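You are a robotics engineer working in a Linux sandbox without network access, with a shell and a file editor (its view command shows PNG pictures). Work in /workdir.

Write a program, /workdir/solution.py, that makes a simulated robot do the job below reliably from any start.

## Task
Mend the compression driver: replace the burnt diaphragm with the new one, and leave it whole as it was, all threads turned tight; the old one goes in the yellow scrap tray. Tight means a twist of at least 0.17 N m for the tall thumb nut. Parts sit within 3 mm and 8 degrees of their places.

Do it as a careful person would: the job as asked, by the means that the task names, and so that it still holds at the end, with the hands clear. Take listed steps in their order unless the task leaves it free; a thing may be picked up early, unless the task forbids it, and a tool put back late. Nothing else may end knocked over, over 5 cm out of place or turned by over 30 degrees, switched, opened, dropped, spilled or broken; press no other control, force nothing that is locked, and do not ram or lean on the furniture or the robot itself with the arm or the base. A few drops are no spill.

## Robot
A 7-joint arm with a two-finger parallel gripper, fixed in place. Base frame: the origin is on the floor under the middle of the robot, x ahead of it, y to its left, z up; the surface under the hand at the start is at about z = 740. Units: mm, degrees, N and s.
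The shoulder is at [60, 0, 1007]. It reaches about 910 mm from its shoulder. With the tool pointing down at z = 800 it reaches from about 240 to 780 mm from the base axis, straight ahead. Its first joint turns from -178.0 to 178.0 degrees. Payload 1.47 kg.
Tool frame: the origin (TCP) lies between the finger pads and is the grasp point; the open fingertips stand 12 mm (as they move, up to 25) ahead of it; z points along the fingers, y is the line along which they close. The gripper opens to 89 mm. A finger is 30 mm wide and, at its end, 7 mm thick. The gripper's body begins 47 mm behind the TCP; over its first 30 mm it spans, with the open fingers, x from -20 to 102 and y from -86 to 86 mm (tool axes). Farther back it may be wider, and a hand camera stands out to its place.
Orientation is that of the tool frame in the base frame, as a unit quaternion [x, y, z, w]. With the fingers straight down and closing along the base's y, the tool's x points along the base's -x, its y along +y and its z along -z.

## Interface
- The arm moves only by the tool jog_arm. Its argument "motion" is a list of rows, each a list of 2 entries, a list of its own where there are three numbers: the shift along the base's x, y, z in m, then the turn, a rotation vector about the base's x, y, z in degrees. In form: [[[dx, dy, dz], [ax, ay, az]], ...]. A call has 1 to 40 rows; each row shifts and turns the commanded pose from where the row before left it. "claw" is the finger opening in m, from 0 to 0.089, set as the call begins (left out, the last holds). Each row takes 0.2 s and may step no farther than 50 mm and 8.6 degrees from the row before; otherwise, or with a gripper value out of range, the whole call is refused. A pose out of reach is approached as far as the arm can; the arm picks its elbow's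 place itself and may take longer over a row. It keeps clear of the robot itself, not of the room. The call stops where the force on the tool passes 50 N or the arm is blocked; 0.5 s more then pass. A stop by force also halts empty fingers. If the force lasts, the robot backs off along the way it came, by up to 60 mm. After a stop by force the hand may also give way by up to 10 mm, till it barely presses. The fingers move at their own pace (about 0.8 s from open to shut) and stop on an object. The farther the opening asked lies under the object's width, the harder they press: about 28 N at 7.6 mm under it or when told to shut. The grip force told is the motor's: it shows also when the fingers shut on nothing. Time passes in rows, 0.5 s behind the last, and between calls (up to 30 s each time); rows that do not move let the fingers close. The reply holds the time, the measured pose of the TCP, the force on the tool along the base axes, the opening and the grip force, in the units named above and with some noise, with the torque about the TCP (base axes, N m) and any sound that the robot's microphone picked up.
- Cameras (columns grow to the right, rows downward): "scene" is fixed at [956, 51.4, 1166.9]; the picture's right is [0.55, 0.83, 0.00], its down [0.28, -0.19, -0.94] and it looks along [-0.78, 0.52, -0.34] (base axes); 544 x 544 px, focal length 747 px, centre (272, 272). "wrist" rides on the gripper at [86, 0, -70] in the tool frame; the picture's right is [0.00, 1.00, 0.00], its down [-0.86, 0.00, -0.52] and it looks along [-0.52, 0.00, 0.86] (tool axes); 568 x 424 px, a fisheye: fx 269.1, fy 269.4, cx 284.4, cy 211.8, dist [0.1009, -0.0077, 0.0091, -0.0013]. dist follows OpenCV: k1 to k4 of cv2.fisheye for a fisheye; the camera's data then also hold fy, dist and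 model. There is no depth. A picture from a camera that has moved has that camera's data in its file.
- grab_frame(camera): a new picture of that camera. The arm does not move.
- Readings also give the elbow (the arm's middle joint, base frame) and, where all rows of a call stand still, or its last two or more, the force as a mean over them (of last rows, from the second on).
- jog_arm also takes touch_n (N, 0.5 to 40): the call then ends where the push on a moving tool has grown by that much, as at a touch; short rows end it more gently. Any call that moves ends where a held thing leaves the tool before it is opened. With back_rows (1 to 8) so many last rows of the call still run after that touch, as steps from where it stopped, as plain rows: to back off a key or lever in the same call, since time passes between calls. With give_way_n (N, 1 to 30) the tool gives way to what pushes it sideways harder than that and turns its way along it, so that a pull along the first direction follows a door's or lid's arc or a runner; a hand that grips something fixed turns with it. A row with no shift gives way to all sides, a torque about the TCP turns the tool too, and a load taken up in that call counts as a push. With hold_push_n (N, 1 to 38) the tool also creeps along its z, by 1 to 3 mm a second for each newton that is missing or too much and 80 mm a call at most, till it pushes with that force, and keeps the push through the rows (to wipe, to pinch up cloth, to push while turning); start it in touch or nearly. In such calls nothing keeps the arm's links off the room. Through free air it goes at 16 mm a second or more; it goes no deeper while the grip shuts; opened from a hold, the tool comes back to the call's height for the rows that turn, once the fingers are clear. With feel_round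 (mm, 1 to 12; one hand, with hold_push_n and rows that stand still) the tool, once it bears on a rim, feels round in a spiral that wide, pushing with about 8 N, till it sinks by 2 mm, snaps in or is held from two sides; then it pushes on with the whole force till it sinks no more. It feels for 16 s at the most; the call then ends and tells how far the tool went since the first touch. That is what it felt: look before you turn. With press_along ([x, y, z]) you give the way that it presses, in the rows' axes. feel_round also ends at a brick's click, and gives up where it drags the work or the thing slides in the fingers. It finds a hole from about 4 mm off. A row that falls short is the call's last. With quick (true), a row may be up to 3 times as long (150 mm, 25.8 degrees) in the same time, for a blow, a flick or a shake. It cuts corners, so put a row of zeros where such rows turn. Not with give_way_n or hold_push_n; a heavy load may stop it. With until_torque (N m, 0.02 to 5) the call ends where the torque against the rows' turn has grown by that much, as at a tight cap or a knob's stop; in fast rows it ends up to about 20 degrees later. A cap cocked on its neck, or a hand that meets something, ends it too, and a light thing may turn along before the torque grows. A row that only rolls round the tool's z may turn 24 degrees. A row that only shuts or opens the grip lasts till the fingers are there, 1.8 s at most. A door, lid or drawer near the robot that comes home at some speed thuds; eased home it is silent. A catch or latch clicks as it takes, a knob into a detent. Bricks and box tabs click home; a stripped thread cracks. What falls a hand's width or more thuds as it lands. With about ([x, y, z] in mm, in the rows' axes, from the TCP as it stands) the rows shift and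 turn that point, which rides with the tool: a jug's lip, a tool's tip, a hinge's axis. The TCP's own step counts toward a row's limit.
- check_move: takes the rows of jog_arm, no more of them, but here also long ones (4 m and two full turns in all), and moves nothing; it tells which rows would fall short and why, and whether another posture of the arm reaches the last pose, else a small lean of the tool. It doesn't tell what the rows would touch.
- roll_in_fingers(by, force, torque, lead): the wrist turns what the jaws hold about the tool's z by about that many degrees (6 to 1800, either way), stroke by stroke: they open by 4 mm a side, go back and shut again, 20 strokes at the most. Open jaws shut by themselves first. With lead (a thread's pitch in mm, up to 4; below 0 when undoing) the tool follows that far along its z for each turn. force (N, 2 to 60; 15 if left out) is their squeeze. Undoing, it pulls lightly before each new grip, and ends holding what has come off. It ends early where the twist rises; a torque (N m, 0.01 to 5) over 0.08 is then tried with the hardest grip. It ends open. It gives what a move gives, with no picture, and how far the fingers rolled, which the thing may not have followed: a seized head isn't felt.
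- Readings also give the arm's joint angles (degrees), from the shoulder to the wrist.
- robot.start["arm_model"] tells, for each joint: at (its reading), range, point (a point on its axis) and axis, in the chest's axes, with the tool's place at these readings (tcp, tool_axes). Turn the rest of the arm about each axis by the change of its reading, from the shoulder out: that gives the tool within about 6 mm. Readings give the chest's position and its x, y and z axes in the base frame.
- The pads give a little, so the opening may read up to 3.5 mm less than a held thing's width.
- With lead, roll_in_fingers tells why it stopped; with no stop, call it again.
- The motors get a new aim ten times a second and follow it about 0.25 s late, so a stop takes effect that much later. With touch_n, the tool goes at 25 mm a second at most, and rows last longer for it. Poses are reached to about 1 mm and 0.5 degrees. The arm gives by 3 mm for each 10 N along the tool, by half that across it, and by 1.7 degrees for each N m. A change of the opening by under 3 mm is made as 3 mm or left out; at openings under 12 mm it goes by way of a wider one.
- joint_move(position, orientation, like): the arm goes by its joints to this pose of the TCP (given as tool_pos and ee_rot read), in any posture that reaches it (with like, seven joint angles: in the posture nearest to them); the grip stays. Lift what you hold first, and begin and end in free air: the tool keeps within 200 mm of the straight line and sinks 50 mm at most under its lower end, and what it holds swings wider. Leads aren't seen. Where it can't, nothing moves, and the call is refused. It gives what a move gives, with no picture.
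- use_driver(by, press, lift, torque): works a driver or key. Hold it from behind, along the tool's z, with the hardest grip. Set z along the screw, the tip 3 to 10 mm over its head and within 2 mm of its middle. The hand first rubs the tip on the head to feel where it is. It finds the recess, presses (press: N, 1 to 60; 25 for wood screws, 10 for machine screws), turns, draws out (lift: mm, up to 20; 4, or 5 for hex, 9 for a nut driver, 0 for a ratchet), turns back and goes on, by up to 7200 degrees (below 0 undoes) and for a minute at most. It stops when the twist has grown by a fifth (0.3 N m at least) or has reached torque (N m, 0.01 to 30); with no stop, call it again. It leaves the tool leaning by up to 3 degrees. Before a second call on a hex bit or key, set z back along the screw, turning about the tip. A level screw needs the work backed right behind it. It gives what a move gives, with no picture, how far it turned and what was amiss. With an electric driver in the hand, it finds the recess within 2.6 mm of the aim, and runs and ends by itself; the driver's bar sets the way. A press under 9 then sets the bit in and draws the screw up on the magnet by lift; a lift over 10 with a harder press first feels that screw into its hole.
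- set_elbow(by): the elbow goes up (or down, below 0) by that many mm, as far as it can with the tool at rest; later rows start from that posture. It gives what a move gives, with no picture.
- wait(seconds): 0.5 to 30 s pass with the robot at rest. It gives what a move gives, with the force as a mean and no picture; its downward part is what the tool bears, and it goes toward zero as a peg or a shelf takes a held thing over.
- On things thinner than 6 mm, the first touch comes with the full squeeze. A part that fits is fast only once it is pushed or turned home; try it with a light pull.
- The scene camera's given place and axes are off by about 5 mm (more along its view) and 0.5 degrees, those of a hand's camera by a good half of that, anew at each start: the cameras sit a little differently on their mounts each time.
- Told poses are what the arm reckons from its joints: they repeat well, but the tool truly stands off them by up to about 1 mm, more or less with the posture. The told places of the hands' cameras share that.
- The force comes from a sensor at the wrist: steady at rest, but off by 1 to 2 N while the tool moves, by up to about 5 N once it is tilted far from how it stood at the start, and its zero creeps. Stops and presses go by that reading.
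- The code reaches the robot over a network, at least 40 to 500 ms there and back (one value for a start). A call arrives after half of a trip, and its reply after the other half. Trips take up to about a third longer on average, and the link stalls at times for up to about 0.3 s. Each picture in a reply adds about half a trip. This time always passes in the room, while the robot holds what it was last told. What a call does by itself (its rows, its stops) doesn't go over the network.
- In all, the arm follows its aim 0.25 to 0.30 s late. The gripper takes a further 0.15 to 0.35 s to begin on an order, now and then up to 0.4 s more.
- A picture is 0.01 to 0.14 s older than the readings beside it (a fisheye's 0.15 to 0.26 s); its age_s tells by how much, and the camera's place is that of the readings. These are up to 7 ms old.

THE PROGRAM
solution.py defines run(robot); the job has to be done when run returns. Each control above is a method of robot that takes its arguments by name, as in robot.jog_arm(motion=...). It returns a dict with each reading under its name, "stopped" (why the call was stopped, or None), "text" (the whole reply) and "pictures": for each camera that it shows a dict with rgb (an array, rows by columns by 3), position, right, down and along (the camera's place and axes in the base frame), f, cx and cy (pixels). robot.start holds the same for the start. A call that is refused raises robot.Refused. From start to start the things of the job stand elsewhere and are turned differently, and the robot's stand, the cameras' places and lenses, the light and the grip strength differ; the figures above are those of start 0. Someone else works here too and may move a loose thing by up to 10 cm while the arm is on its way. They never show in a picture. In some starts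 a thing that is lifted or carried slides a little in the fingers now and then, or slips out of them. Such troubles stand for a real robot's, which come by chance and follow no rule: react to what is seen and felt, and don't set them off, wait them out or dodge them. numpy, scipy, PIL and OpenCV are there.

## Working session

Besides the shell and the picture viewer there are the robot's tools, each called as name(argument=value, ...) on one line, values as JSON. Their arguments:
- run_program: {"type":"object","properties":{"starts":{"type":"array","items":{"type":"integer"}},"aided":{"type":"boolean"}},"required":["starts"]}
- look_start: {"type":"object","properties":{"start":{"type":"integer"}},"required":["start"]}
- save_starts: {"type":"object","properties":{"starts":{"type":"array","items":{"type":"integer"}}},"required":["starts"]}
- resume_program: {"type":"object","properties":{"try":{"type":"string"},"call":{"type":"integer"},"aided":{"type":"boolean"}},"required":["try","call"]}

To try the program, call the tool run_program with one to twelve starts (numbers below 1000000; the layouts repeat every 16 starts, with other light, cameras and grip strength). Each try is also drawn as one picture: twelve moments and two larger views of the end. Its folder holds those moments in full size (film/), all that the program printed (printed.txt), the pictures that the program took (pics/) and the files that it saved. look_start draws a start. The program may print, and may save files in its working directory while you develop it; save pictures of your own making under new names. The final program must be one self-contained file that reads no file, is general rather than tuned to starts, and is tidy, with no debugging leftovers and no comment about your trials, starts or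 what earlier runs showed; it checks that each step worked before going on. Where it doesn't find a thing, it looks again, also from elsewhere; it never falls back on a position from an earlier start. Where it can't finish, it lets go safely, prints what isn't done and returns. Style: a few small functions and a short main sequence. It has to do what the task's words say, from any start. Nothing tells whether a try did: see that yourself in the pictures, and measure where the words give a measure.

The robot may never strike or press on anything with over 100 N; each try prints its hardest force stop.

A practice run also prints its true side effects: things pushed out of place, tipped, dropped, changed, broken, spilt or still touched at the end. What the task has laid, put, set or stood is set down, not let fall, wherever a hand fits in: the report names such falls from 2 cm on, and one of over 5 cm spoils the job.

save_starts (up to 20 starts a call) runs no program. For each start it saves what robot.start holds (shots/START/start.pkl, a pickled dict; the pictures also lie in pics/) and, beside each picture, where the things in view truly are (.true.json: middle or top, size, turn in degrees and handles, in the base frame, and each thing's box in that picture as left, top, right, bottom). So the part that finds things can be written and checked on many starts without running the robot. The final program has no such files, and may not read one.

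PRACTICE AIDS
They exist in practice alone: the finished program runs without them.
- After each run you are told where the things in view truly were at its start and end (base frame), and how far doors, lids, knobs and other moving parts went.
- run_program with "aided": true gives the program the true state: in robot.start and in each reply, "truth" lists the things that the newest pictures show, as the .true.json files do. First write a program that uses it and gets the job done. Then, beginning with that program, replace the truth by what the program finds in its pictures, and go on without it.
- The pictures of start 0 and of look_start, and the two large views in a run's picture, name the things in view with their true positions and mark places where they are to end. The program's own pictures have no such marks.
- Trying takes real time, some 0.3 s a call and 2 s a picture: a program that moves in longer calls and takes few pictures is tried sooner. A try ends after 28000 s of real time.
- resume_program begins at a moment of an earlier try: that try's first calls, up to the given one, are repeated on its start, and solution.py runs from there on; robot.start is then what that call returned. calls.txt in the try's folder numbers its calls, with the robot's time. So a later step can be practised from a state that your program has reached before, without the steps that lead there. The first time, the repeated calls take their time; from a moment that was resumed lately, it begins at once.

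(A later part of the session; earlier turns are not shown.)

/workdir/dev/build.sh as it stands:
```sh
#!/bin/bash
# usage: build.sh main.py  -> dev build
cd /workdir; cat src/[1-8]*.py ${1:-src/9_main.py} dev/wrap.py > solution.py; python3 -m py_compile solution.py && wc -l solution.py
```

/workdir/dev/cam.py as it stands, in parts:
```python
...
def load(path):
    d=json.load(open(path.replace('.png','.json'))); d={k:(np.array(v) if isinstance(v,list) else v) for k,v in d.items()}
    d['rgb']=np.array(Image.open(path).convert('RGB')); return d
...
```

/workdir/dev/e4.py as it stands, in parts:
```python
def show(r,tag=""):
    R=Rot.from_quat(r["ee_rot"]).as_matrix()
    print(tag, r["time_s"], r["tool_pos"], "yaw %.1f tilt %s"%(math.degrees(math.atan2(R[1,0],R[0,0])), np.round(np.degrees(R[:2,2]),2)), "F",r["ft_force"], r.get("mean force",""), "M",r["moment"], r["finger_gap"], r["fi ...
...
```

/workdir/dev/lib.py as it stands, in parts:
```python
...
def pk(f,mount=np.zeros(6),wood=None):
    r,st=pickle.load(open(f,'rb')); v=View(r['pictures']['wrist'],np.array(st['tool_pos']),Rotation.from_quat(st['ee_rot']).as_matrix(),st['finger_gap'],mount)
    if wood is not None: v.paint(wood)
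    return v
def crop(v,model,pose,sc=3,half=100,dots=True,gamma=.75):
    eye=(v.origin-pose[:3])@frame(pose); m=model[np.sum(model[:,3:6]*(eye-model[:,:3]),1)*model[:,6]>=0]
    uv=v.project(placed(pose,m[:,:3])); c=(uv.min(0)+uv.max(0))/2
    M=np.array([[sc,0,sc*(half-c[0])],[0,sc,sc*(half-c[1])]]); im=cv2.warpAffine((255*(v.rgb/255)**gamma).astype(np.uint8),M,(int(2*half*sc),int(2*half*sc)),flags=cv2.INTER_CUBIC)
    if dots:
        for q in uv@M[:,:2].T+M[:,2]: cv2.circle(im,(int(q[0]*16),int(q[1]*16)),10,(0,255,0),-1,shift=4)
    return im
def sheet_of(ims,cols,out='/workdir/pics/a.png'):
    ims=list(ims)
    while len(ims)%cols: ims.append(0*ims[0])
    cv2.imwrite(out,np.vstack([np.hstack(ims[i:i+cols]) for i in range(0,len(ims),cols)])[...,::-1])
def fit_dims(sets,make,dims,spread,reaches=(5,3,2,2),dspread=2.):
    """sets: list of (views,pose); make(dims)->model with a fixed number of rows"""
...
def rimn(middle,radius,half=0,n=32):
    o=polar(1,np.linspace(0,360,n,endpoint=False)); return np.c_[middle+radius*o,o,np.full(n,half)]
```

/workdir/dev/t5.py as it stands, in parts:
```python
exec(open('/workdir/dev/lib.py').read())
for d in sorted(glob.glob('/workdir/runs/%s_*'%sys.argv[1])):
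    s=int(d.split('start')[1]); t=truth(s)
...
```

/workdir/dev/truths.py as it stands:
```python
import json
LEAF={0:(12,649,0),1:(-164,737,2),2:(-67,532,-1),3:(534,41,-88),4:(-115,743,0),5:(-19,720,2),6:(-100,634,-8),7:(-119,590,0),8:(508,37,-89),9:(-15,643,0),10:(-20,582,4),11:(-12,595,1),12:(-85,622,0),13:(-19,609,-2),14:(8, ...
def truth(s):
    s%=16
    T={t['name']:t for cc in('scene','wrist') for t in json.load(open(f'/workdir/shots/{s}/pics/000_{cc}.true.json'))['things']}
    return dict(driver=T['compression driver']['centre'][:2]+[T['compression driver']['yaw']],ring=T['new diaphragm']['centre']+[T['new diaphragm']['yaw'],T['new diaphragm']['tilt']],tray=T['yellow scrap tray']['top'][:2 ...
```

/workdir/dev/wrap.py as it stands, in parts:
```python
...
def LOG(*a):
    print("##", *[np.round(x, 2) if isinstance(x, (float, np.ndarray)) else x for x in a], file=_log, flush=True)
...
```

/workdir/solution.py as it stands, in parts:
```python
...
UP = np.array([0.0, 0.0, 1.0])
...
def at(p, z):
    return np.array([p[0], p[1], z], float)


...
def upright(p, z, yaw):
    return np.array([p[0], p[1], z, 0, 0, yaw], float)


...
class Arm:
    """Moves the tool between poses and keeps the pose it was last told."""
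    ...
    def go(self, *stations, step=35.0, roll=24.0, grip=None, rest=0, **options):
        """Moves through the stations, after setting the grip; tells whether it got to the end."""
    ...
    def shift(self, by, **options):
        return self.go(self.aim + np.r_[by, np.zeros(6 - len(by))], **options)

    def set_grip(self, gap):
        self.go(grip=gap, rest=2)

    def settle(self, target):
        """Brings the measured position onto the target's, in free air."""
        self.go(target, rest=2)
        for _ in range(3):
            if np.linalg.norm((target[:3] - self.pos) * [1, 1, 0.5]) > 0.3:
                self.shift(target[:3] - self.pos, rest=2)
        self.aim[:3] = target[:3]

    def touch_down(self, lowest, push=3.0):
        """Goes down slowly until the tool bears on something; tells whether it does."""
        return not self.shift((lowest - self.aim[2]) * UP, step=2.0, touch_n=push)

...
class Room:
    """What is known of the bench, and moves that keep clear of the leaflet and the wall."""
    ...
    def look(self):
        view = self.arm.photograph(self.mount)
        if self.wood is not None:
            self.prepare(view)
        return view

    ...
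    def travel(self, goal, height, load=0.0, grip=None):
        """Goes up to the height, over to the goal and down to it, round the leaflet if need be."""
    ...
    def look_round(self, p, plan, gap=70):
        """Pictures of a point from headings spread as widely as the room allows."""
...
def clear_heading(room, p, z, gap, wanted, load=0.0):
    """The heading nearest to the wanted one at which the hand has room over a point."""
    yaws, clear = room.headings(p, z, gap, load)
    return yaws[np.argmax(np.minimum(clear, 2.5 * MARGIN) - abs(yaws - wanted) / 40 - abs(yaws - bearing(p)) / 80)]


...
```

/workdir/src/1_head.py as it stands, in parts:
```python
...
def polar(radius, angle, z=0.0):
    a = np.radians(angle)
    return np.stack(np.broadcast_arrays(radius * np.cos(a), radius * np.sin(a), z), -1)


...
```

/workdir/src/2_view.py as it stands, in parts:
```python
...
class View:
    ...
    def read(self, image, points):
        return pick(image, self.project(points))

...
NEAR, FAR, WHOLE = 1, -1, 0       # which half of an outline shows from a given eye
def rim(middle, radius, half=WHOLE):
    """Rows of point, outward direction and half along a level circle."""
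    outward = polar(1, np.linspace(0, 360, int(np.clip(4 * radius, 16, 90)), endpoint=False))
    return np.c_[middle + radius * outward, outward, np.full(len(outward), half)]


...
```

```bash
cd /workdir && for s in 10 2 13; do tail -10 runs/012_start$s/log.txt | grep -v picture| cut -c1-200; echo; done; grep -h "## seat\|feel_round\|touch_n': 3" runs/012_start*/log.txt | cut -d' ' -f1,2,8- | cut -c1-250; grep -v picture runs/012_start0/log.txt | sed -n '70,86p' | cut -c1-200; grep -c . runs/012_start0/calls.txt; tail -8 runs/012_start0/calls.txt | cut -c1-400
```

```text
259 594.7 jog_ [0.0, 0.0, 0.0] 0 {'claw': 0.026} -> [375.8, 568.9, 839.8] 168.5 F [-0.04, -0.48, 0.33] M [0.14, 0.08, 0.02] g 36.0 26.1 j 46.2 -88.4  
260 595.7 jog_ [0.0, 0.0, 0.0] 0  -> [375.9, 569.0, 839.8] 168.5 F [0.14, -0.49, 0.65] M [-0.18, 0.18, 0.03] g 36.0 26.4 j 46.2 -88.4  
262 597.7 jog_ [0.0, 0.0, 12.0] 0 {'touch_n': 20} -> [375.9, 569.5, 851.5] 168.5 F [-0.1, -0.5, -1.5] M [0.08, -0.01, -0.01] g 36.0 26.1 j 46.5 -88.7  
263 598.9 jog_ [0.0, 0.0, 40.0] 0  -> [375.8, 569.0, 891.8] 168.5 F [0.2, -0.4, -1.2] M [0.05, 0.03, 0.0] g 36.0 26.1 j 47.5 -90.0  
264 599.9 jog_ [0.0, 0.0, 0.0] 0  -> [375.7, 568.9, 891.6] 168.5 F [0.15, -0.47, -1.55] M [0.05, 0.04, 0.0] g 36.0 26.1 j 47.5 -89.9  
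266 601.6 jog_ [-57.1, -116.8, 0.0] 0  -> [318.3, 451.9, 890.7] 168.5 F [0.1, -0.4, -1.5] M [0.05, 0.02, 0.0] g 36.0 26.3 j 61.4 -89.0  
267 602.6 jog_ [0.0, 0.0, 0.0] 0  -> [318.3, 452.0, 891.2] 168.5 F [0.16, -0.43, -1.5] M [0.05, 0.01, 0.02] g 36.0 25.5 j 61.5 -89.0  

218 589.0 jog_ [0.0, 0.0, 0.0] 0 {'claw': 0.026} -> [297.9, 505.9, 838.5] -17.0 F [-0.15, -0.08, 0.38] M [-0.21, 0.0, -0.03] g 36.0 26.4 j 48.8 102.6  
219 590.3 jog_ [0.0, 0.0, 0.0] 0  -> [297.9, 505.9, 838.5] -17.0 F [-0.24, -0.29, 0.94] M [-0.03, 0.06, 0.03] g 36.0 26.3 j 48.8 102.6  
221 593.1 jog_ [0.0, 0.0, 12.0] 0 {'touch_n': 20} -> [297.5, 506.0, 850.3] -17.0 F [-0.5, -0.6, -1.6] M [0.0, -0.06, 0.0] g 36.0 27.1 j 49.5 102.0  
222 594.4 jog_ [0.0, 0.0, 40.0] 0  -> [297.4, 505.7, 890.8] -17.0 F [-0.2, 0.0, -1.7] M [0.0, -0.04, 0.0] g 36.0 26.8 j 51.6 99.8  
223 595.7 jog_ [0.0, 0.0, 0.0] 0  -> [297.4, 505.8, 890.4] -17.0 F [-0.05, -0.05, -1.75] M [0.01, 0.0, -0.01] g 36.0 26.7 j 51.5 99.8  
225 598.1 jog_ [-66.7, -111.6, 0.0] 0  -> [231.0, 393.2, 889.7] -17.0 F [-0.3, 0.1, -1.4] M [-0.01, -0.06, 0.0] g 36.0 26.7 j 68.9 78.6  
226 599.4 jog_ [0.0, 0.0, 0.0] 0  -> [231.2, 393.6, 890.0] -16.9 F [-0.29, 0.02, -1.37] M [-0.02, -0.07, 0.0] g 36.0 27.3 j 68.9 78.6  

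212 608.4 jog_ [0.0, 0.0, 0.0] 0 {'claw': 0.026} -> [191.8, 402.2, 839.4] -43.1 F [-0.14, 0.01, 0.51] M [0.06, -0.01, 0.0] g 36.0 24.2 j 96.0 86.9  
213 609.8 jog_ [0.0, 0.0, 0.0] 0  -> [191.8, 402.2, 839.4] -43.1 F [-0.21, -0.1, 0.68] M [-0.08, 0.01, -0.02] g 36.0 24.6 j 96.0 86.8  
215 612.8 jog_ [0.0, 0.0, 12.0] 0 {'touch_n': 20} -> [191.9, 402.3, 851.2] -43.1 F [-0.2, -0.3, -1.6] M [0.03, -0.03, 0.0] g 36.0 24.8 j 92.8 87.5  
216 614.2 jog_ [0.0, 0.0, 40.0] 0  -> [191.8, 402.7, 891.5] -43.1 F [-0.3, 0.2, -1.5] M [-0.04, -0.07, 0.0] g 36.0 24.2 j 83.1 89.2  
217 615.6 jog_ [0.0, 0.0, 0.0] 0  -> [191.7, 402.8, 891.3] -43.1 F [-0.01, 0.01, -1.42] M [-0.03, 0.0, 0.0] g 36.0 25.0 j 83.2 89.2  
219 618.6 jog_ [-69.5, -109.9, 0.0] 0  -> [121.8, 292.0, 891.4] -43.1 F [0.3, 0.6, -1.7] M [-0.12, 0.02, 0.0] g 36.0 24.2 j 49.0 92.1  
220 620.3 jog_ [0.0, 0.0, 0.0] 0  -> [122.1, 292.4, 891.4] -43.1 F [0.03, 0.12, -1.52] M [-0.07, -0.01, 0.0] g 36.0 24.8 j 49.2 92.1  

56 84.2 {'touch_n': 3.0} -> [331.5, 519.3, 851.7] -137.7 F [0.0, -0.7, 0.6] M [0.02, 0.02, 0.01] g 0.0 22.9 j 48.1 -139.5 stopped in row 8: the force on the tool changed by as much as was aske 
101 202.7 {'touch_n': 3.0} -> [2.1, 459.3, 801.7] -151.0 F [0.2, -0.5, 0.4] M [0.05, 0.02, 0.0] g 24.4 26.4 j 70.6 -77.4 stopped in row 10: the force on the tool changed by as much as was ask 
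## seat
139 306.0 {'touch_n': 3.0} -> [-53.2, 459.4, 802.4] -152.5 F [0.6, -0.5, 0.9] M [0.09, -0.03, 0.01] g 24.8 27.2 j 69.4 -69.5 stopped in row 10: the force on the tool changed by as much as was ask 
## seat
179 413.9 {'touch_n': 3.0} -> [-50.9, 404.6, 801.6] -158.4 F [0.1, -0.2, 0.5] M [0.02, -0.03, 0.0] g 24.4 27.1 j 74.8 -64.9 stopped in row 10: the force on the tool changed by as much as was ask 
## seat
219 519.6 {'touch_n': 3.0} -> [6.3, 405.2, 813.2] -157.7 F [-0.2, -0.2, 0.7] M [0.03, -0.04, -0.02] g 24.4 24.8 j 83.7 -68.7 stopped in row 6: the force on the tool changed by as much as was aske 
220 525.6 {'hold_push_n': 6, 'feel_round': 4} -> [2.1, 403.6, 801.6] -157.7 F [0.26, -0.65, 4.73] M [0.01, 0.03, -0.01] g 24.4 24.0 j 81.0 -67.1 stopped in row 4: it sank and bears again, or is held from two sides;  ['the tool went since the first to
## seat
32 49.9 {'touch_n': 3.0} -> [376.2, 568.7, 852.3] 169.0 F [-0.2, -0.1, 0.7] M [0.01, -0.03, 0.0] g 0.0 15.5 j 76.6 -79.9 stopped in row 8: the force on the tool changed by as much as was aske 
101 213.3 {'touch_n': 3.0} -> [3.2, 409.7, 804.3] 38.1 F [0.1, 0.0, 1.1] M [-0.03, -0.03, 0.0] g 24.8 22.5 j 74.2 86.9 stopped in row 10: the force on the tool changed by as much as was ask 
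## seat
140 313.6 {'touch_n': 3.0} -> [-52.4, 408.9, 803.3] -154.6 F [0.4, -0.2, 0.6] M [0.03, 0.04, 0.01] g 24.4 21.4 j 83.8 -56.6 stopped in row 10: the force on the tool changed by as much as was ask 
## seat
180 418.0 {'touch_n': 3.0} -> [-51.2, 354.0, 802.4] -160.3 F [-0.2, -0.2, 0.6] M [0.08, 0.0, 0.0] g 24.4 21.3 j 89.0 -54.0 stopped in row 10: the force on the tool changed by as much as was ask 
## seat
239 561.1 {'touch_n': 3.0} -> [4.4, 354.5, 803.6] 43.0 F [-0.4, 0.0, 0.6] M [0.1, 0.01, 0.0] g 24.8 22.1 j 36.0 53.2 stopped in row 10: the force on the tool changed by as much as was ask 
## seat
32 64.1 {'touch_n': 3.0} -> [191.0, 402.1, 851.8] -132.2 F [0.5, 0.3, 0.3] M [-0.08, 0.09, 0.01] g 0.0 21.9 j 31.6 -155.0 stopped in row 10: the force on the tool changed by as much as was ask 
77 197.2 {'touch_n': 3.0} -> [-47.1, 460.0, 802.9] -144.8 F [0.6, 0.0, 0.3] M [-0.06, 0.05, 0.01] g 24.8 27.3 j 59.4 -85.9 stopped in row 10: the force on the tool changed by as much as was ask 
## seat
115 314.6 {'touch_n': 3.0} -> [-101.6, 460.2, 804.1] -138.4 F [0.3, -0.1, 0.2] M [-0.04, 0.0, 0.0] g 24.8 27.6 j 50.2 -91.0 stopped in row 10: the force on the tool changed by as much as was ask 
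## seat
155 435.9 {'touch_n': 3.0} -> [-100.9, 404.8, 802.2] -148.1 F [0.0, 0.3, -0.1] M [-0.08, 0.0, 0.0] g 24.8 27.2 j 32.4 -92.5 stopped in row 10: the force on the tool changed by as much as was ask 
## seat
193 552.9 {'touch_n': 3.0} -> [-45.4, 404.9, 805.3] -151.2 F [-1.9, -0.1, 1.0] M [-0.17, 0.09, 0.0] g 24.4 27.5 j 57.2 -91.4 stopped in row 10: the force on the tool changed by as much as was ask 
194 570.5 {'hold_push_n': 6, 'feel_round': 4} -> [-47.5, 406.1, 803.0] -153.0 F [-0.96, -0.23, 5.85] M [-0.4, -0.14, 0.0] g 24.0 27.7 j 56.0 -87.3  ['the tool went since the first touch: [-2.1, 0.9, -1.4]']
## seat
32 60.6 {'touch_n': 3.0} -> [297.6, 505.3, 851.0] 164.8 F [-0.5, -0.5, 0.4] M [0.04, -0.06, -0.01] g 0.0 21.8 j 42.3 -83.3 stopped in row 7: the force on the tool changed by as much as was aske 
77 194.9 {'touch_n': 3.0} -> [-47.5, 400.6, 802.3] -178.9 F [-0.1, -0.3, 0.3] M [0.0, 0.0, 0.0] g 24.8 27.1 j 86.1 -30.7 stopped in row 10: the force on the tool changed by as much as was ask 
## seat
122 323.1 {'touch_n': 3.0} -> [-102.6, 401.1, 803.2] 167.9 F [0.2, -0.2, 0.8] M [0.0, -0.05, 0.01] g 24.8 27.6 j 80.2 -15.5 stopped in row 10: the force on the tool changed by as much as was ask 
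## seat
159 434.9 {'touch_n': 3.0} -> [-101.4, 346.2, 803.3] -156.6 F [0.1, -0.1, 0.8] M [0.01, -0.03, 0.0] g 24.4 27.1 j 88.0 -46.1 stopped in row 10: the force on the tool changed by as much as was ask 
## seat
200 552.1 {'touch_n': 3.0} -> [-44.4, 346.3, 803.9] -156.5 F [-0.3, -0.2, 0.5] M [0.0, -0.04, 0.01] g 24.4 27.1 j 91.5 -54.8 stopped in row 10: the force on the tool changed by as much as was ask 
## seat
86 167.8 jog_ [0.0, 0.0, 3.1] 0  -> [333.7, 565.3, 856.0] -151.8 F [1.53, 4.6, -3.49] M [0.07, -0.1, 0.01] g 24.8 27.4 j 63.4 -117.8  
87 172.5 jog_ [0.0, 0.0, -2.5] -288 {'claw': 0.034} -> [333.1, 564.7, 856.0] -80.0 F [-0.1, -0.3, -0.2] M [0.02, -0.02, 0.0] g 34.0 0.1 j 16.1 150.6  
88 176.8 jog_ [0.0, 0.0, 0.0] 288 {'claw': 0.017} -> [333.2, 565.2, 856.7] -151.9 F [0.1, -0.5, 2.6] M [-0.04, -0.11, 0.01] g 24.4 21.8 j 63.6 -117.5  
89 178.3 jog_ [0.0, 0.0, 3.1] 0  -> [333.1, 565.2, 856.8] -151.9 F [0.15, 1.21, -3.59] M [0.07, -0.05, 0.02] g 24.4 21.4 j 63.6 -117.6  
90 182.9 jog_ [0.0, 0.0, -2.5] -288 {'claw': 0.034} -> [333.6, 565.6, 857.4] -80.2 F [0.2, -0.3, -0.3] M [0.03, 0.0, 0.0] g 33.6 0.2 j 15.2 150.2  
91 187.0 jog_ [0.0, 0.0, 0.0] 288 {'claw': 0.017} -> [333.7, 565.2, 856.6] -151.9 F [-0.2, -0.3, 0.0] M [0.05, -0.04, -0.01] g 24.8 27.6 j 63.5 -117.8  
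92 188.4 jog_ [0.0, 0.0, 3.1] 0  -> [333.7, 565.2, 859.6] -152.0 F [0.04, 0.21, -0.59] M [-0.04, 0.02, 0.0] g 24.8 26.9 j 63.6 -117.9  
93 190.0 jog_ [0.0, 0.0, 12.0] 0 {'touch_n': 6} -> [333.3, 565.1, 872.5] -152.0 F [0.0, -0.2, -0.5] M [0.02, -0.01, 0.0] g 24.8 27.4 j 64.1 -118.3  
94 193.7 jog_ [-331.2, -106.2, -52.1] 1  -> [2.1, 458.9, 819.4] -151.0 F [0.0, -0.1, -0.3] M [0.01, 0.0, 0.0] g 24.4 26.6 j 73.9 -78.6  
95 194.7 jog_ [0.0, 0.0, 0.0] 0  -> [2.3, 459.1, 819.5] -151.0 F [-0.01, -0.07, -0.21] M [-0.01, -0.02, 0.0] g 24.4 26.6 j 73.9 -78.6  
96 196.0 jog_ [-0.1, 0.4, 0.7] 0  -> [2.6, 459.0, 820.5] -151.0 F [-0.03, -0.21, -0.28] M [0.01, -0.02, 0.01] g 24.4 26.9 j 74.1 -78.7  
97 197.2 jog_ [-0.4, 0.5, -0.3] 0  -> [2.1, 460.3, 820.4] -151.0 F [-0.16, -0.26, -0.67] M [0.06, -0.04, 0.01] g 24.4 26.6 j 73.8 -78.7  
98 198.5 jog_ [0.1, -0.8, -0.2] 0  -> [1.5, 459.7, 820.4] -151.0 F [0.14, -0.11, -0.51] M [0.0, 0.01, 0.0] g 24.4 26.5 j 73.9 -78.6  
99 199.5 jog_ [0.0, 0.0, 0.0] 0  -> [1.5, 459.7, 820.4] -151.0 F [0.14, -0.08, -0.49] M [-0.02, 0.03, -0.01] g 24.4 26.7 j 73.9 -78.6  
101 202.7 jog_ [0.0, 0.0, -19.5] 0 {'touch_n': 3.0} -> [2.1, 459.3, 801.7] -151.0 F [0.2, -0.5, 0.4] M [0.05, 0.02, 0.0] g 24.4 26.4 j 70.6 -77.4 stopped in row 10: the force on the tool changed by as
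## seat True -1.5
102 204.7 jog_ [0.0, 0.0, 0.0] 0 {'claw': 0.036} -> [2.1, 459.3, 801.7] -151.0 F [0.17, -0.34, -0.17] M [0.04, 0.0, 0.0] g 35.6 0.0 j 70.6 -77.4  
249
242 559.9 s grab_frame
243 561.8 s jog_arm
244 562.9 s jog_arm
245 563.9 s jog_arm
246 564.0 s grab_frame
247 565.7 s jog_arm
248 566.8 s jog_arm
249 566.9 s grab_frame
```

```bash
cd /workdir && cat > dev/show.py <<'E'
exec(open('/workdir/dev/lib.py').read())
# show.py cols scale run:n run:n ...
ims=[]
for a in sys.argv[3:]:
    r,n=a.split(':'); d=glob.glob('/workdir/runs/'+r.replace('_','_start'))[0]
    f=sorted(glob.glob(d+'/v*.pkl'))[int(n)] if n[0]=='-' else d+'/v%03d.pkl'%int(n)
    im=pickle.load(open(f,'rb'))[0]['pictures']['wrist']['rgb']; im=(255*(im/255)**.8).astype(np.uint8)
    im=cv2.resize(im,None,fx=float(sys.argv[2]),fy=float(sys.argv[2]),interpolation=cv2.INTER_CUBIC); cv2.putText(im,a,(4,14),0,.5,(255,255,0),1); ims.append(im)
sheet_of(ims,int(sys.argv[1]))
E
python3 dev/show.py 2 1.1 012_10:-3 012_10:-2 012_10:-1 012_0:218
```

```text
(no output)
```

View /workdir/pics/a.png

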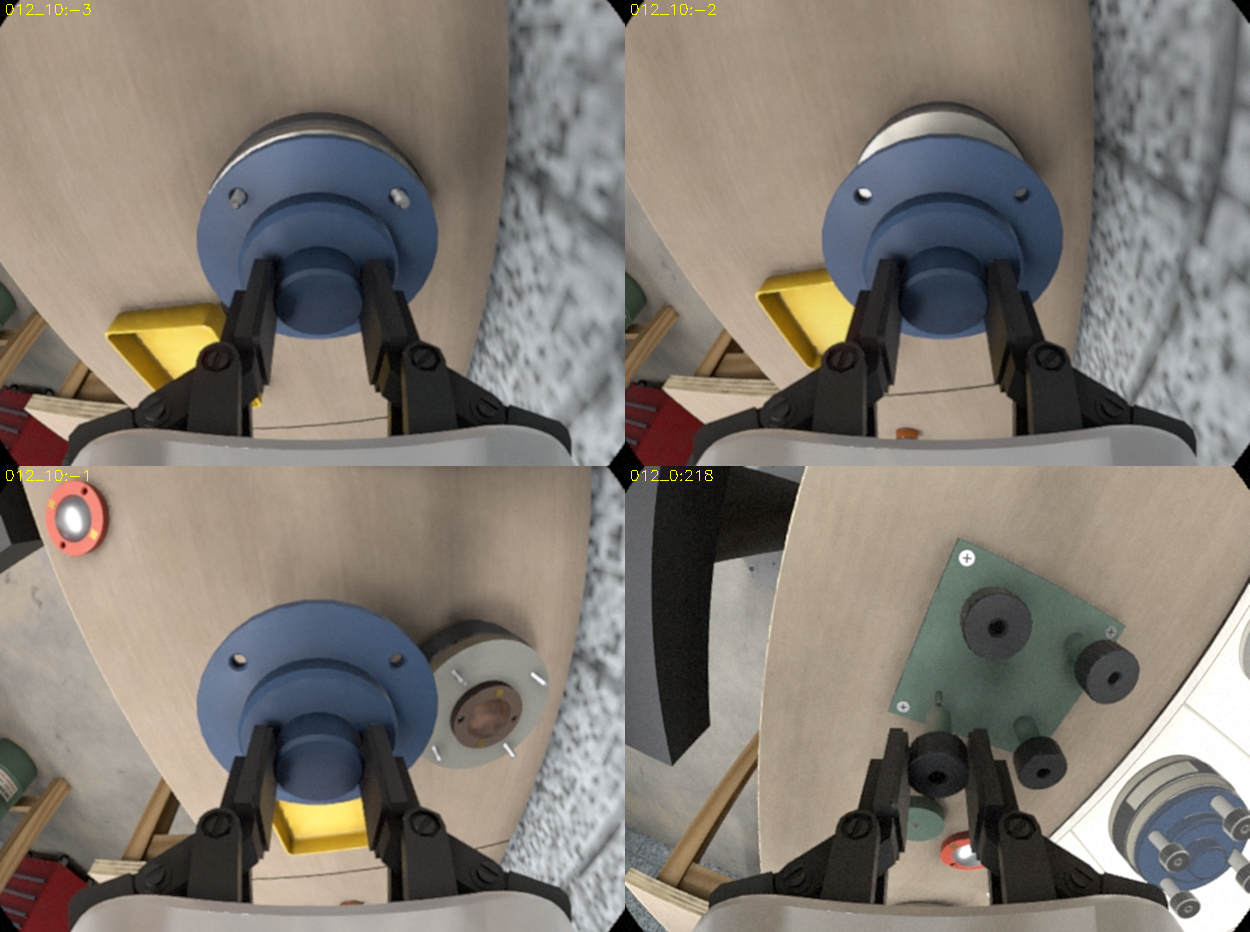

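```bash
cd /workdir && tail -1 runs/012_start2/log.txt | cut -c1-600; grep picture runs/012_start2/log.txt | tail -7 | head -1| cut -c1-600
cat >> dev/wrap.py <<'E'
def save(room, name="room.pkl"):
    pickle.dump({k: v for k, v in vars(room).items() if k not in ("arm", "overview")}, open(name, "wb"))
def restore(robot, path):
    room = Room(Arm(robot)); d = pickle.load(open("/workdir/runs/" + path, "rb"))
    if isinstance(d, tuple): d = dict(zip(("mount", "level", "places", "leaflet", "wall", "wood"), d))
    vars(room).update(d); return room
E
cat > dev/e10.py <<'E'

def run(robot):
    room=restore(robot,"012_start10/room.pkl"); arm=room.arm; L=room.level; drv=room.places["driver"]
    arm.go(upright([300,420],L+60,arm.aim[5])); arm.touch_down(L+40); LOG("cover z",arm.pos[2]-L)
    arm.set_grip(50); arm.shift(40*UP)
    room.look_round(at([300,420],L+15),[(60,30),(70,60),(60,30)])
    room.look_round(drv[:3]+58*UP,[(45,30),(50,60),(45,45),(45,30)])
    yaw=drv[5]+90*round((clear_heading(room,drv,L+75,70,arm.aim[5])-drv[5])/90)
    room.travel(upright(drv,L+100,yaw),L+110,grip=70); room.look()
    arm.go(upright(drv,L+50+1.5+22.1,yaw),step=3,touch_n=4); room.look()
    arm.set_grip(46); room.look()
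    arm.shift(12*UP,step=2,touch_n=15); arm.shift(40*UP); room.look()
    tray=room.places["tray"]
    room.travel(upright(tray,L+45,yaw),L+130); room.look(); arm.touch_down(L+15); LOG("tray z",arm.pos[2]-L)
    arm.set_grip(68); arm.shift(40*UP); room.look()
    room.look_round(drv[:3]+50*UP,[(45,30),(50,60),(45,45),(45,30)])
    d=room.places["diaphragm"]
    room.look_round(d[:3]+10*UP,[(35,30),(40,60),(35,45),(35,30)])
    save(room)
E
dev/build.sh dev/e10.py
```

```text
227 picture [('compres', [298.0, 505.0, 773.0], -17.0, 0), ('new dia', [148.0, 299.0, 748.0], 24.0, 0), ('driver ', [232.0, 394.0, 860.0], -17.0, 0), ('tall th', [-103.0, 401.0, 769.0], -134.0, 0), ('tall th', [-101.0, 346.0, 769.0], 125.0, 0), ('tall th', [-44.0, 346.0, 769.0], 125.0, 0), ('tall th', [-47.0, 400.0, 769.0], 95.0, 0), ('burnt d', [298.0, 505.0, 798.0], -17.0, 0)]
204 picture [('compres', [298.0, 505.0, 773.0], -17.0, 0), ('new dia', [148.0, 299.0, 748.0], 24.0, 0), ('driver ', [298.0, 505.0, 809.0], -17.0, 0), ('tall th', [-103.0, 401.0, 769.0], -134.0, 0), ('tall th', [-101.0, 346.0, 769.0], 125.0, 0), ('tall th', [-44.0, 346.0, 769.0], 125.0, 0), ('tall th', [-47.0, 400.0, 769.0], 95.0, 0)]
679 solution.py
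```

resume_program(try="012_start10", call=267, aided=true)

```text
start 10: the program ran to its end; ended at 708 s after 70 calls; force stops 0; side effects: none; picture: runs/013_start10/film.png
truly, at the start (base frame, mm): compression driver middle [376.0, 569.0, 773.0], turned -11.0 degrees; new diaphragm middle [174.0, 297.0, 748.0], turned -142.0 degrees; driver cover middle [376.0, 569.0, 809.0], turned -11.0 degrees; tall thumb nut middle [337.0, 544.0, 819.0], turned -11.0 degrees; tall thumb nut middle [402.0, 531.0, 819.0], turned -11.0 degrees; tall thumb nut middle [415.0, 595.0, 819.0], turned -11.0 degrees; tall thumb nut middle [350.0, 608.0, 819.0], turned -11.0 degrees; yellow scrap tray top [505.0, 422.0, 744.0], turned 0.0 degrees; scrap tray middle [505.0, 422.0, 754.0], turned 0.0 degrees
truly, at the end (base frame, mm): compression driver middle [376.0, 569.0, 773.0], turned -11.0 degrees; new diaphragm middle [240.0, 318.0, 748.0], turned -142.0 degrees; driver cover middle [300.0, 421.0, 759.0], turned -11.0 degrees; tall thumb nut middle [-52.0, 409.0, 769.0], turned 133.0 degrees; tall thumb nut middle [-51.0, 354.0, 769.0], turned 128.0 degrees; tall thumb nut middle [3.0, 354.0, 769.0], turned 5.0 degrees; tall thumb nut middle [3.0, 410.0, 769.0], turned 37.0 degrees; burnt diaphragm middle [502.0, 422.0, 752.0], turned -11.0 degrees; yellow scrap tray top [505.0, 422.0, 744.0], turned 0.0 degrees; scrap tray middle [505.0, 422.0, 754.0], turned 0.0 degrees; leaflet middle [-20.0, 582.0, 873.0], turned 4.0 degrees
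```

```bash
cd /workdir; grep -v " \[0.0, 0.0, 0.0\] 0  ->" runs/013_start10/log.txt | sed -e "s/('tall th[^)]*),\? \?//g; s/('compres[^)]*), //; s/('driver [^)]*), //" | cut -c1-190; python3 dev/show.py 3 .8 013_10:24 013_10:32 013_10:38 013_10:42 013_10:53 013_10:65 2>&1 | tail -1; ls runs/013_start10/*.pkl | xargs -n1 basename | tr '\n' ' '
```

```text
1 603.9 jog_ [-18.5, -31.8, -90.6] 0  -> [299.0, 419.9, 800.4] 168.5 F [0.2, -0.6, -1.3] M [0.09, 0.06, 0.02] g 36.0 26.3 j 55.2 -83.3  
2 606.1 jog_ [0.0, 0.0, -20.0] 0 {'touch_n': 3.0} -> [300.0, 420.6, 789.5] 168.5 F [0.0, -0.5, -0.1] M [0.13, -0.03, 0.0] g 36.0 25.9 j 53.5 -82.3 stopped in row 8: the force on the tool cha
## cover z 48.9
3 608.1 jog_ [0.0, 0.0, 0.0] 0 {'claw': 0.05} -> [300.1, 420.6, 789.5] 168.5 F [0.1, -0.56, 0.16] M [0.08, 0.0, 0.01] g 50.1 0.0 j 53.5 -82.3  
4 609.1 jog_ [0.0, 0.0, 40.0] 0  -> [299.7, 419.9, 829.4] 168.5 F [0.2, -0.6, -0.1] M [0.08, 0.04, 0.0] g 50.1 0.1 j 59.3 -86.1  
5 612.0 jog_ [30.0, 0.1, -13.9] 12 {'claw': 0.07} -> [329.3, 420.7, 815.5] 180.0 F [-0.1, -0.3, 0.0] M [0.05, 0.0, 0.01] g 69.9 0.0 j 57.0 -98.1  
7 picture [('new dia', [174.0, 297.0, 748.0], -142.0, 0), ('burnt d', [376.0, 569.0, 798.0], -11.0, 0)]
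8 617.8 jog_ [-59.8, -52.2, 10.0] -120  -> [270.3, 368.1, 826.6] 60.3 F [0.1, -0.3, 0.2] M [0.06, 0.03, 0.01] g 69.9 0.0 j 60.7 9.7  
10 picture [('new dia', [174.0, 297.0, 748.0], -142.0, 0), ]
11 623.7 jog_ [14.7, 78.0, -10.0] -120  -> [284.1, 446.8, 815.8] -59.9 F [0.1, -0.1, -0.1] M [0.03, 0.02, 0.01] g 69.9 0.0 j 43.9 140.3  
13 picture [('new dia', [174.0, 297.0, 748.0], -142.0, 0), ('burnt d', [376.0, 569.0, 798.0], -11.0, 0)]
14 627.4 jog_ [75.8, 148.6, 28.0] 1  -> [360.8, 594.7, 843.5] -59.4 F [0.1, -0.2, -0.1] M [0.04, 0.02, 0.01] g 69.9 0.1 j 36.1 136.8  
16 picture [('new dia', [174.0, 297.0, 748.0], -142.0, 0), ('burnt d', [376.0, 569.0, 798.0], -11.0, 0)]
17 633.1 jog_ [-22.4, -72.3, 5.0] 110  -> [338.7, 522.9, 849.1] 50.8 F [0.1, -0.2, 0.2] M [0.03, 0.03, 0.01] g 69.9 0.0 j 58.3 36.7  
19 picture [('new dia', [174.0, 297.0, 748.0], -142.0, 0), ('burnt d', [376.0, 569.0, 798.0], -11.0, 0)]
20 637.2 jog_ [46.3, 2.4, -5.0] 50  -> [384.6, 525.3, 844.1] 100.6 F [0.1, -0.4, 0.2] M [0.06, 0.01, 0.0] g 69.9 0.1 j 63.4 -14.9  
22 picture [('new dia', [174.0, 297.0, 748.0], -142.0, 0), ('burnt d', [376.0, 569.0, 798.0], -11.0, 0)]
23 642.0 jog_ [21.5, 44.7, 0.0] 80  -> [406.9, 569.3, 843.3] -179.3 F [-0.2, -0.1, -0.4] M [0.01, -0.01, 0.0] g 69.9 0.1 j 67.8 -97.4  
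25 picture [('new dia', [174.0, 297.0, 748.0], -142.0, 0), ('burnt d', [376.0, 569.0, 798.0], -11.0, 0)]
26 645.2 jog_ [-30.0, -0.5, -3.0] -12 {'claw': 0.07} -> [376.4, 569.2, 840.5] 168.2 F [0.2, -0.3, 0.1] M [0.05, 0.04, 0.0] g 69.9 0.1 j 68.6 -80.5  
28 picture [('new dia', [174.0, 297.0, 748.0], -142.0, 0), ('burnt d', [376.0, 569.0, 798.0], -11.0, 0)]
29 648.9 jog_ [0.0, 0.0, -26.4] 0 {'touch_n': 4} -> [376.5, 569.3, 814.1] 168.2 F [0.1, -0.4, 0.1] M [0.05, 0.03, 0.01] g 69.9 0.1 j 66.9 -80.0  
31 picture [('new dia', [174.0, 297.0, 748.0], -142.0, 0), ('burnt d', [376.0, 569.0, 798.0], -11.0, 0)]
32 652.3 jog_ [0.0, 0.0, 0.0] 0 {'claw': 0.046} -> [376.7, 569.3, 814.3] 168.2 F [0.17, -0.39, 0.07] M [0.04, 0.02, 0.0] g 55.2 24.0 j 66.9 -80.0  
34 picture [('new dia', [174.0, 297.0, 748.0], -142.0, 0), ('burnt d', [376.0, 570.0, 798.0], -12.0, 0)]
35 655.3 jog_ [0.0, 0.0, 12.0] 0 {'touch_n': 15} -> [376.7, 569.4, 827.2] 168.2 F [0.2, -0.4, -0.5] M [0.05, 0.04, 0.0] g 55.2 24.4 j 67.4 -80.4  
36 656.4 jog_ [0.0, 0.0, 40.0] 0  -> [376.6, 570.0, 866.6] 168.3 F [0.0, -0.3, -0.1] M [0.06, 0.02, 0.0] g 55.2 24.1 j 70.2 -81.3  
38 picture [('new dia', [174.0, 297.0, 748.0], -142.0, 0), ('burnt d', [376.0, 569.0, 850.0], -12.0, 0)]
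39 660.2 jog_ [125.7, -147.4, -80.6] 0  -> [502.2, 421.9, 786.5] 168.3 F [0.4, -0.4, -0.5] M [0.07, 0.06, 0.0] g 55.2 23.8 j 68.3 -92.0  
41 picture [('new dia', [174.0, 297.0, 748.0], -142.0, 0), ('burnt d', [502.0, 422.0, 770.0], -12.0, 0)]
42 664.3 jog_ [0.0, 0.0, -30.0] 0 {'touch_n': 3.0} -> [502.6, 422.3, 768.6] 168.3 F [0.4, -0.4, 0.6] M [0.11, 0.06, 0.01] g 55.2 24.1 j 66.7 -91.8 stopped in row 12: the force on the tool ch
## tray z 28.0
43 666.4 jog_ [0.0, 0.0, 0.0] 0 {'claw': 0.068} -> [502.6, 422.3, 768.6] 168.3 F [0.44, -0.41, 0.17] M [0.07, 0.08, 0.01] g 68.0 0.0 j 66.7 -91.8  
44 667.4 jog_ [0.0, 0.0, 40.0] 0  -> [502.6, 421.4, 808.0] 168.2 F [0.3, -0.4, 0.0] M [0.05, 0.05, 0.0] g 68.0 0.0 j 69.0 -92.8  
46 picture [('new dia', [174.0, 297.0, 748.0], -142.0, 0), ('burnt d', [502.0, 422.0, 752.0], -11.0, 0)]
47 671.6 jog_ [-95.7, 147.9, 27.0] 12  -> [407.6, 570.4, 835.5] -179.2 F [0.2, -0.5, 0.0] M [0.07, 0.04, 0.01] g 68.0 0.0 j 67.2 -97.5  
49 picture [('new dia', [174.0, 297.0, 748.0], -142.0, 0), ('burnt d', [502.0, 422.0, 752.0], -11.0, 0)]
50 676.2 jog_ [-8.6, -56.5, 5.0] -70  -> [398.0, 512.9, 840.6] 110.7 F [0.4, -0.7, 0.5] M [0.1, 0.05, 0.01] g 68.0 0.0 j 64.9 -25.8  
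52 picture [('new dia', [174.0, 297.0, 748.0], -142.0, 0), ('burnt d', [502.0, 422.0, 752.0], -11.0, 0)]
53 681.3 jog_ [-63.5, 40.0, -5.0] -90  -> [333.5, 552.8, 836.1] 20.7 F [0.1, -0.2, 0.4] M [0.03, 0.02, 0.01] g 68.0 0.0 j 51.7 65.7  
55 picture [('new dia', [174.0, 297.0, 748.0], -142.0, 0), ('burnt d', [502.0, 422.0, 752.0], -11.0, 0)]
56 686.2 jog_ [26.6, 41.8, 0.0] -80  -> [360.5, 594.0, 835.4] -59.3 F [0.3, -0.8, 0.3] M [0.12, 0.04, 0.0] g 68.0 0.0 j 36.4 137.2  
58 picture [('new dia', [174.0, 297.0, 748.0], -142.0, 0), ]
59 691.3 jog_ [-205.8, -273.9, -50.6] 8  -> [154.3, 320.4, 785.1] -51.2 F [0.2, -0.3, 0.1] M [0.04, 0.04, 0.01] g 68.0 0.0 j 62.3 115.0  
61 picture [('new dia', [240.0, 318.0, 748.0], -142.0, 0), ]
62 696.5 jog_ [-33.5, -52.4, 5.0] 80  -> [121.9, 267.7, 789.3] 29.0 F [0.3, -0.4, -0.2] M [0.06, 0.06, 0.01] g 68.0 0.0 j 35.8 33.0  
64 picture [('new dia', [240.0, 318.0, 748.0], -142.0, 0), ]
65 701.7 jog_ [67.1, -13.4, -5.0] 80  -> [188.6, 253.9, 785.2] 108.7 F [0.0, -0.5, 0.3] M [0.08, 0.0, 0.0] g 68.0 0.1 j 6.9 -48.2  
67 picture [('new dia', [240.0, 318.0, 748.0], -142.0, 0), ]
68 707.0 jog_ [14.9, 47.3, 0.0] 80  -> [203.8, 301.5, 785.2] -171.1 F [0.5, -0.5, 0.2] M [0.07, 0.08, 0.0] g 68.0 0.0 j -7.5 -124.0  
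70 picture [('new dia', [240.0, 318.0, 748.0], -142.0, 0), ]
FileNotFoundError: [Errno 2] No such file or directory: '/workdir/runs/013_start10/v024.pkl'
room.pkl v007.pkl v010.pkl v013.pkl v016.pkl v019.pkl v022.pkl v025.pkl v028.pkl v031.pkl v034.pkl v038.pkl v041.pkl v046.pkl v049.pkl v052.pkl v055.pkl v058.pkl v061.pkl v064.pkl v067.pkl v070.pkl 
```

```bash
cd /workdir && cat > dev/t6.py <<'E'
exec(open('/workdir/dev/lib.py').read())
R=pickle.load(open('/workdir/runs/013_start10/room.pkl','rb')); m=R['mount']; L=R['level']; drv=R['places']['driver']
P=lambda n: pk('/workdir/runs/013_start10/v%03d.pkl'%n,m,R['wood'])
ims=[]
for n in (19,22,31,38,49,52,55): ims.append(crop(P(n),rim(54*UP,28),drv if n!=38 else drv+[0,0,52,0,0,0],sc=1.7,half=110,dots=False))
ims.append(crop(P(41),rim(0*UP,28),upright([502,422],770,0),sc=1.7,half=110,dots=False))
for n in (67,70): ims.append(crop(P(n),rim(8*UP,28),upright([240,318],L,0),sc=3.4,half=55,dots=False))
for n in (7,10): ims.append(crop(P(n),rim(8*UP,57),upright([300,421],L,0),sc=1.7,half=110,dots=False))
sheet_of(ims,4)
E
python3 dev/t6.py
```

```text
(no output)
```

View /workdir/pics/a.png

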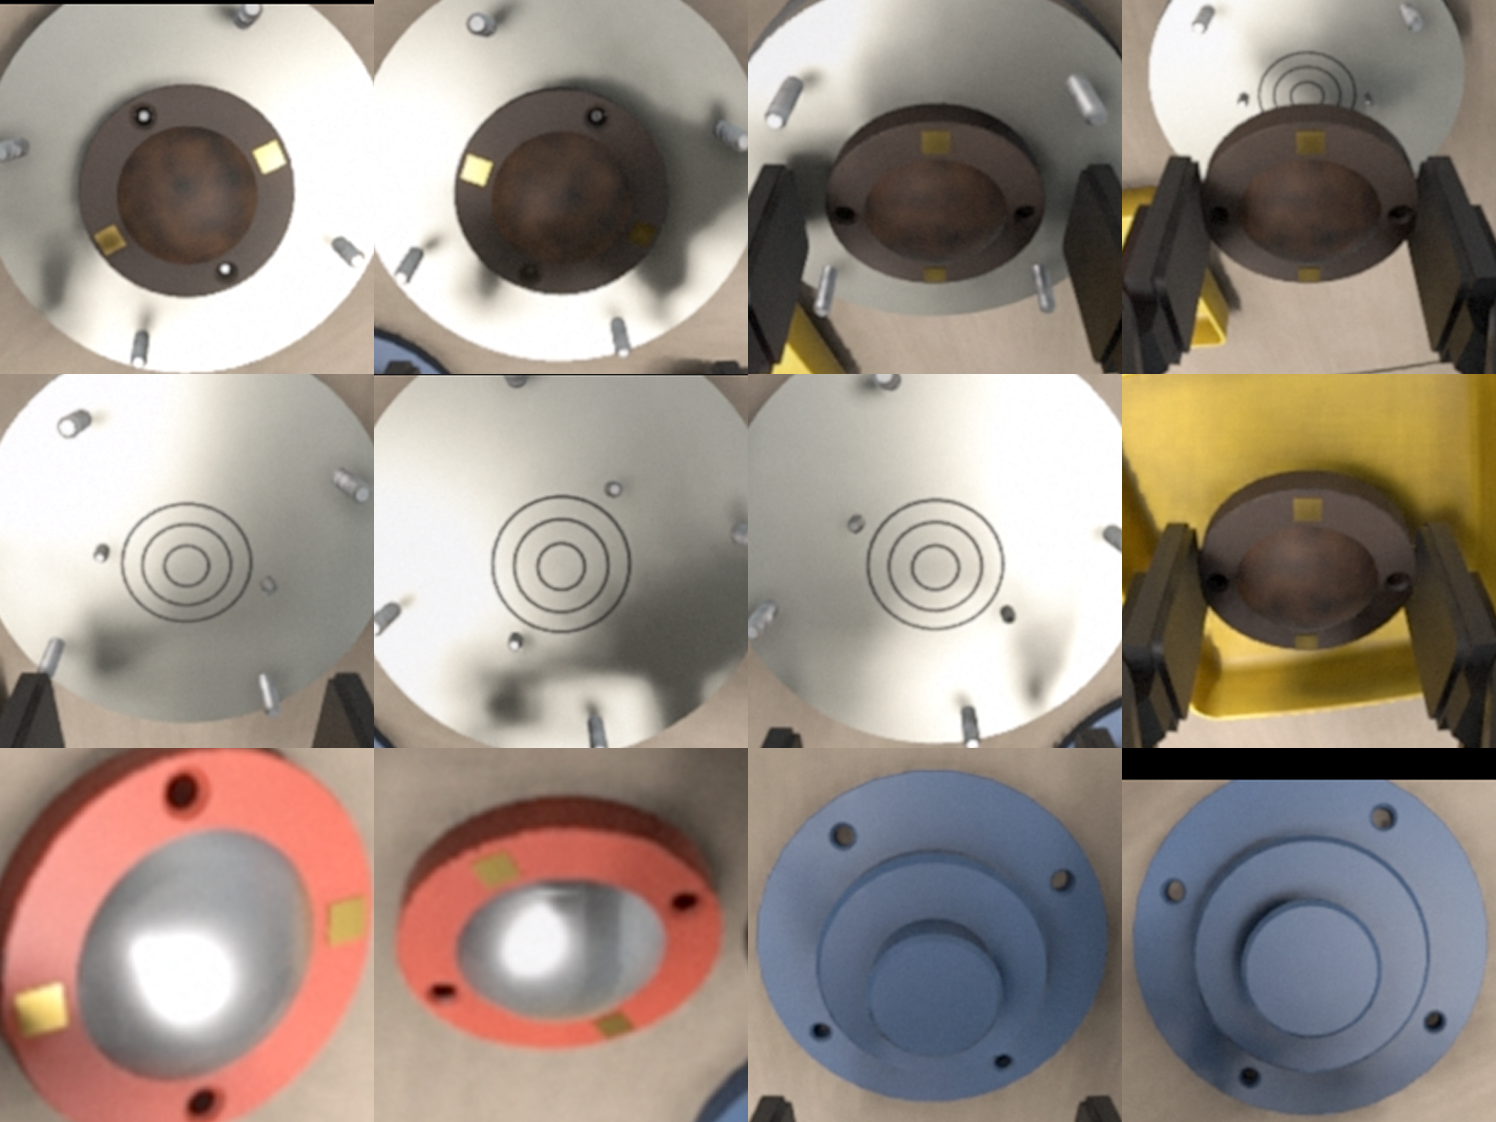

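```bash
cd /workdir && tail -3 runs/013_start10/calls.txt; cat > dev/t7.py <<'E'
exec(open('/workdir/dev/lib.py').read())
R=pickle.load(open('/workdir/runs/013_start10/room.pkl','rb')); m=R['mount']; L=R['level']; drv=R['places']['driver']; print(drv)
P=lambda n: pk('/workdir/runs/013_start10/v%03d.pkl'%n,m,R['wood'])
def ring(d):
    return np.vstack([rimn(d['h']*UP,d['R'],FAR,60),rimn(d['h']*UP,d['R'],NEAR,60),rimn(0*UP,d['R'],NEAR,60),rimn(d['hi']*UP,d['ri'],NEAR,40)]+[rimn(np.array([0,s*d['p'],d['h']]),d['r'],0,16) for s in(-1,1)])
sets=[([P(n) for n in (16,19,22,25,28)],upright(drv,L+50,drv[5]-90))]
sp=[2,2,.01,.01,.01,3]
D=dict(h=10,R=27.5,hi=10,ri=17.5,p=22.5,r=2.8)
d,X=fit_dims(sets,ring,D,sp); print(X)
ims=[crop(v,ring(d),X[0],sc=2.5,half=75) for v in sets[0][0][1:]]
sets=[([P(n) for n in (61,64,67,70)],upright([240,318],L,-142))]
for s in (35,36,44):
    dd=f'/workdir/runs/010_start{s}'; mount,level,places,leaf,wall,wood=pickle.load(open(dd+'/room.pkl','rb')); t=truth(s)['ring']
    if t[4]==0: sets.append(([pk(f,mount,wood) for f in sorted(glob.glob(dd+'/v*.pkl'))[-3:]],upright(t,level,t[3])))
d,X=fit_dims(sets,ring,D,sp); print(X)
ims+=[crop(v,ring(d),X[0],sc=2.5,half=75) for v in sets[0][0][2:]]+[crop(v,ring(d),X[1],sc=2.5,half=75) for v in sets[1][0][1:]]
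def cover(d):
    return np.vstack([rimn(d['h']*UP,d['R'],FAR,90),rimn(0*UP,d['R'],NEAR,90),rimn(d['ht']*UP,d['Rt'],0,60),rimn(d['hk']*UP,d['Rk'],0,40)]+[rimn(polar(d['p'],a,d['h']),d['r'],0,16) for a in (45,135,225,315)])
sets=[([P(n) for n in (7,10,13)],upright([300,421],L,-11))]
d,X=fit_dims(sets,cover,dict(h=8,R=57.2,ht=23,Rt=33,hk=37.4,Rk=18,p=46.65,r=3.5),sp); print(X)
ims+=[crop(v,cover(d),X[0],sc=1.5,half=125) for v in sets[0][0][1:]]
def base(d):
    return np.vstack([rimn(50*UP,d['R'],0,90)]+[rimn(polar(d['p'],a,d['h']),d['r'],FAR,16) for a in (45,135,225,315)]+[rimn(polar(d['q'],a,d['hq']),d['rq'],FAR,12) for a in (0,180)])
sets=[([P(n) for n in (49,52,55,58)],drv)]
d,X=fit_dims(sets,base,dict(R=60,p=46.65,h=66,r=2,q=22.5,hq=56,rq=1.2),sp); print(X)
ims+=[crop(v,base(d),X[0],sc=1.5,half=125) for v in sets[0][0][1:3]]
sheet_of(ims,4)
E
python3 dev/t7.py
```

```text
335 707.0 s jog_arm
336 708.0 s jog_arm
337 708.1 s grab_frame
[376.1  568.8  740.6    0.     0.    78.52]
{'h': 9.14, 'R': 27.87, 'hi': 9.84, 'ri': 17.93, 'p': 22.85, 'r': 2.03} mad 0.35
[[376.12 568.76 790.6    0.    -0.   -11.53]]
{'h': 8.88, 'R': 27.86, 'hi': 9.94, 'ri': 18.02, 'p': 22.89, 'r': 2.11} mad 0.38
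[[ 239.61  317.29  740.6     0.      0.   -141.92]
 [ 123.66  466.07  740.2    -0.     -0.    179.86]]
{'h': 8.32, 'R': 56.78, 'ht': 22.94, 'Rt': 32.9, 'hk': 36.18, 'Rk': 17.85, 'p': 46.63, 'r': 3.79} mad 0.28
[[299.82 419.9  740.6   -0.     0.   -11.41]]
{'R': 58.41, 'p': 46.58, 'h': 66.9, 'r': 1.5, 'q': 22.55, 'hq': 56.03, 'rq': 1.32} mad 0.41
[[375.95 568.65 740.6   -0.    -0.    78.61]]
```

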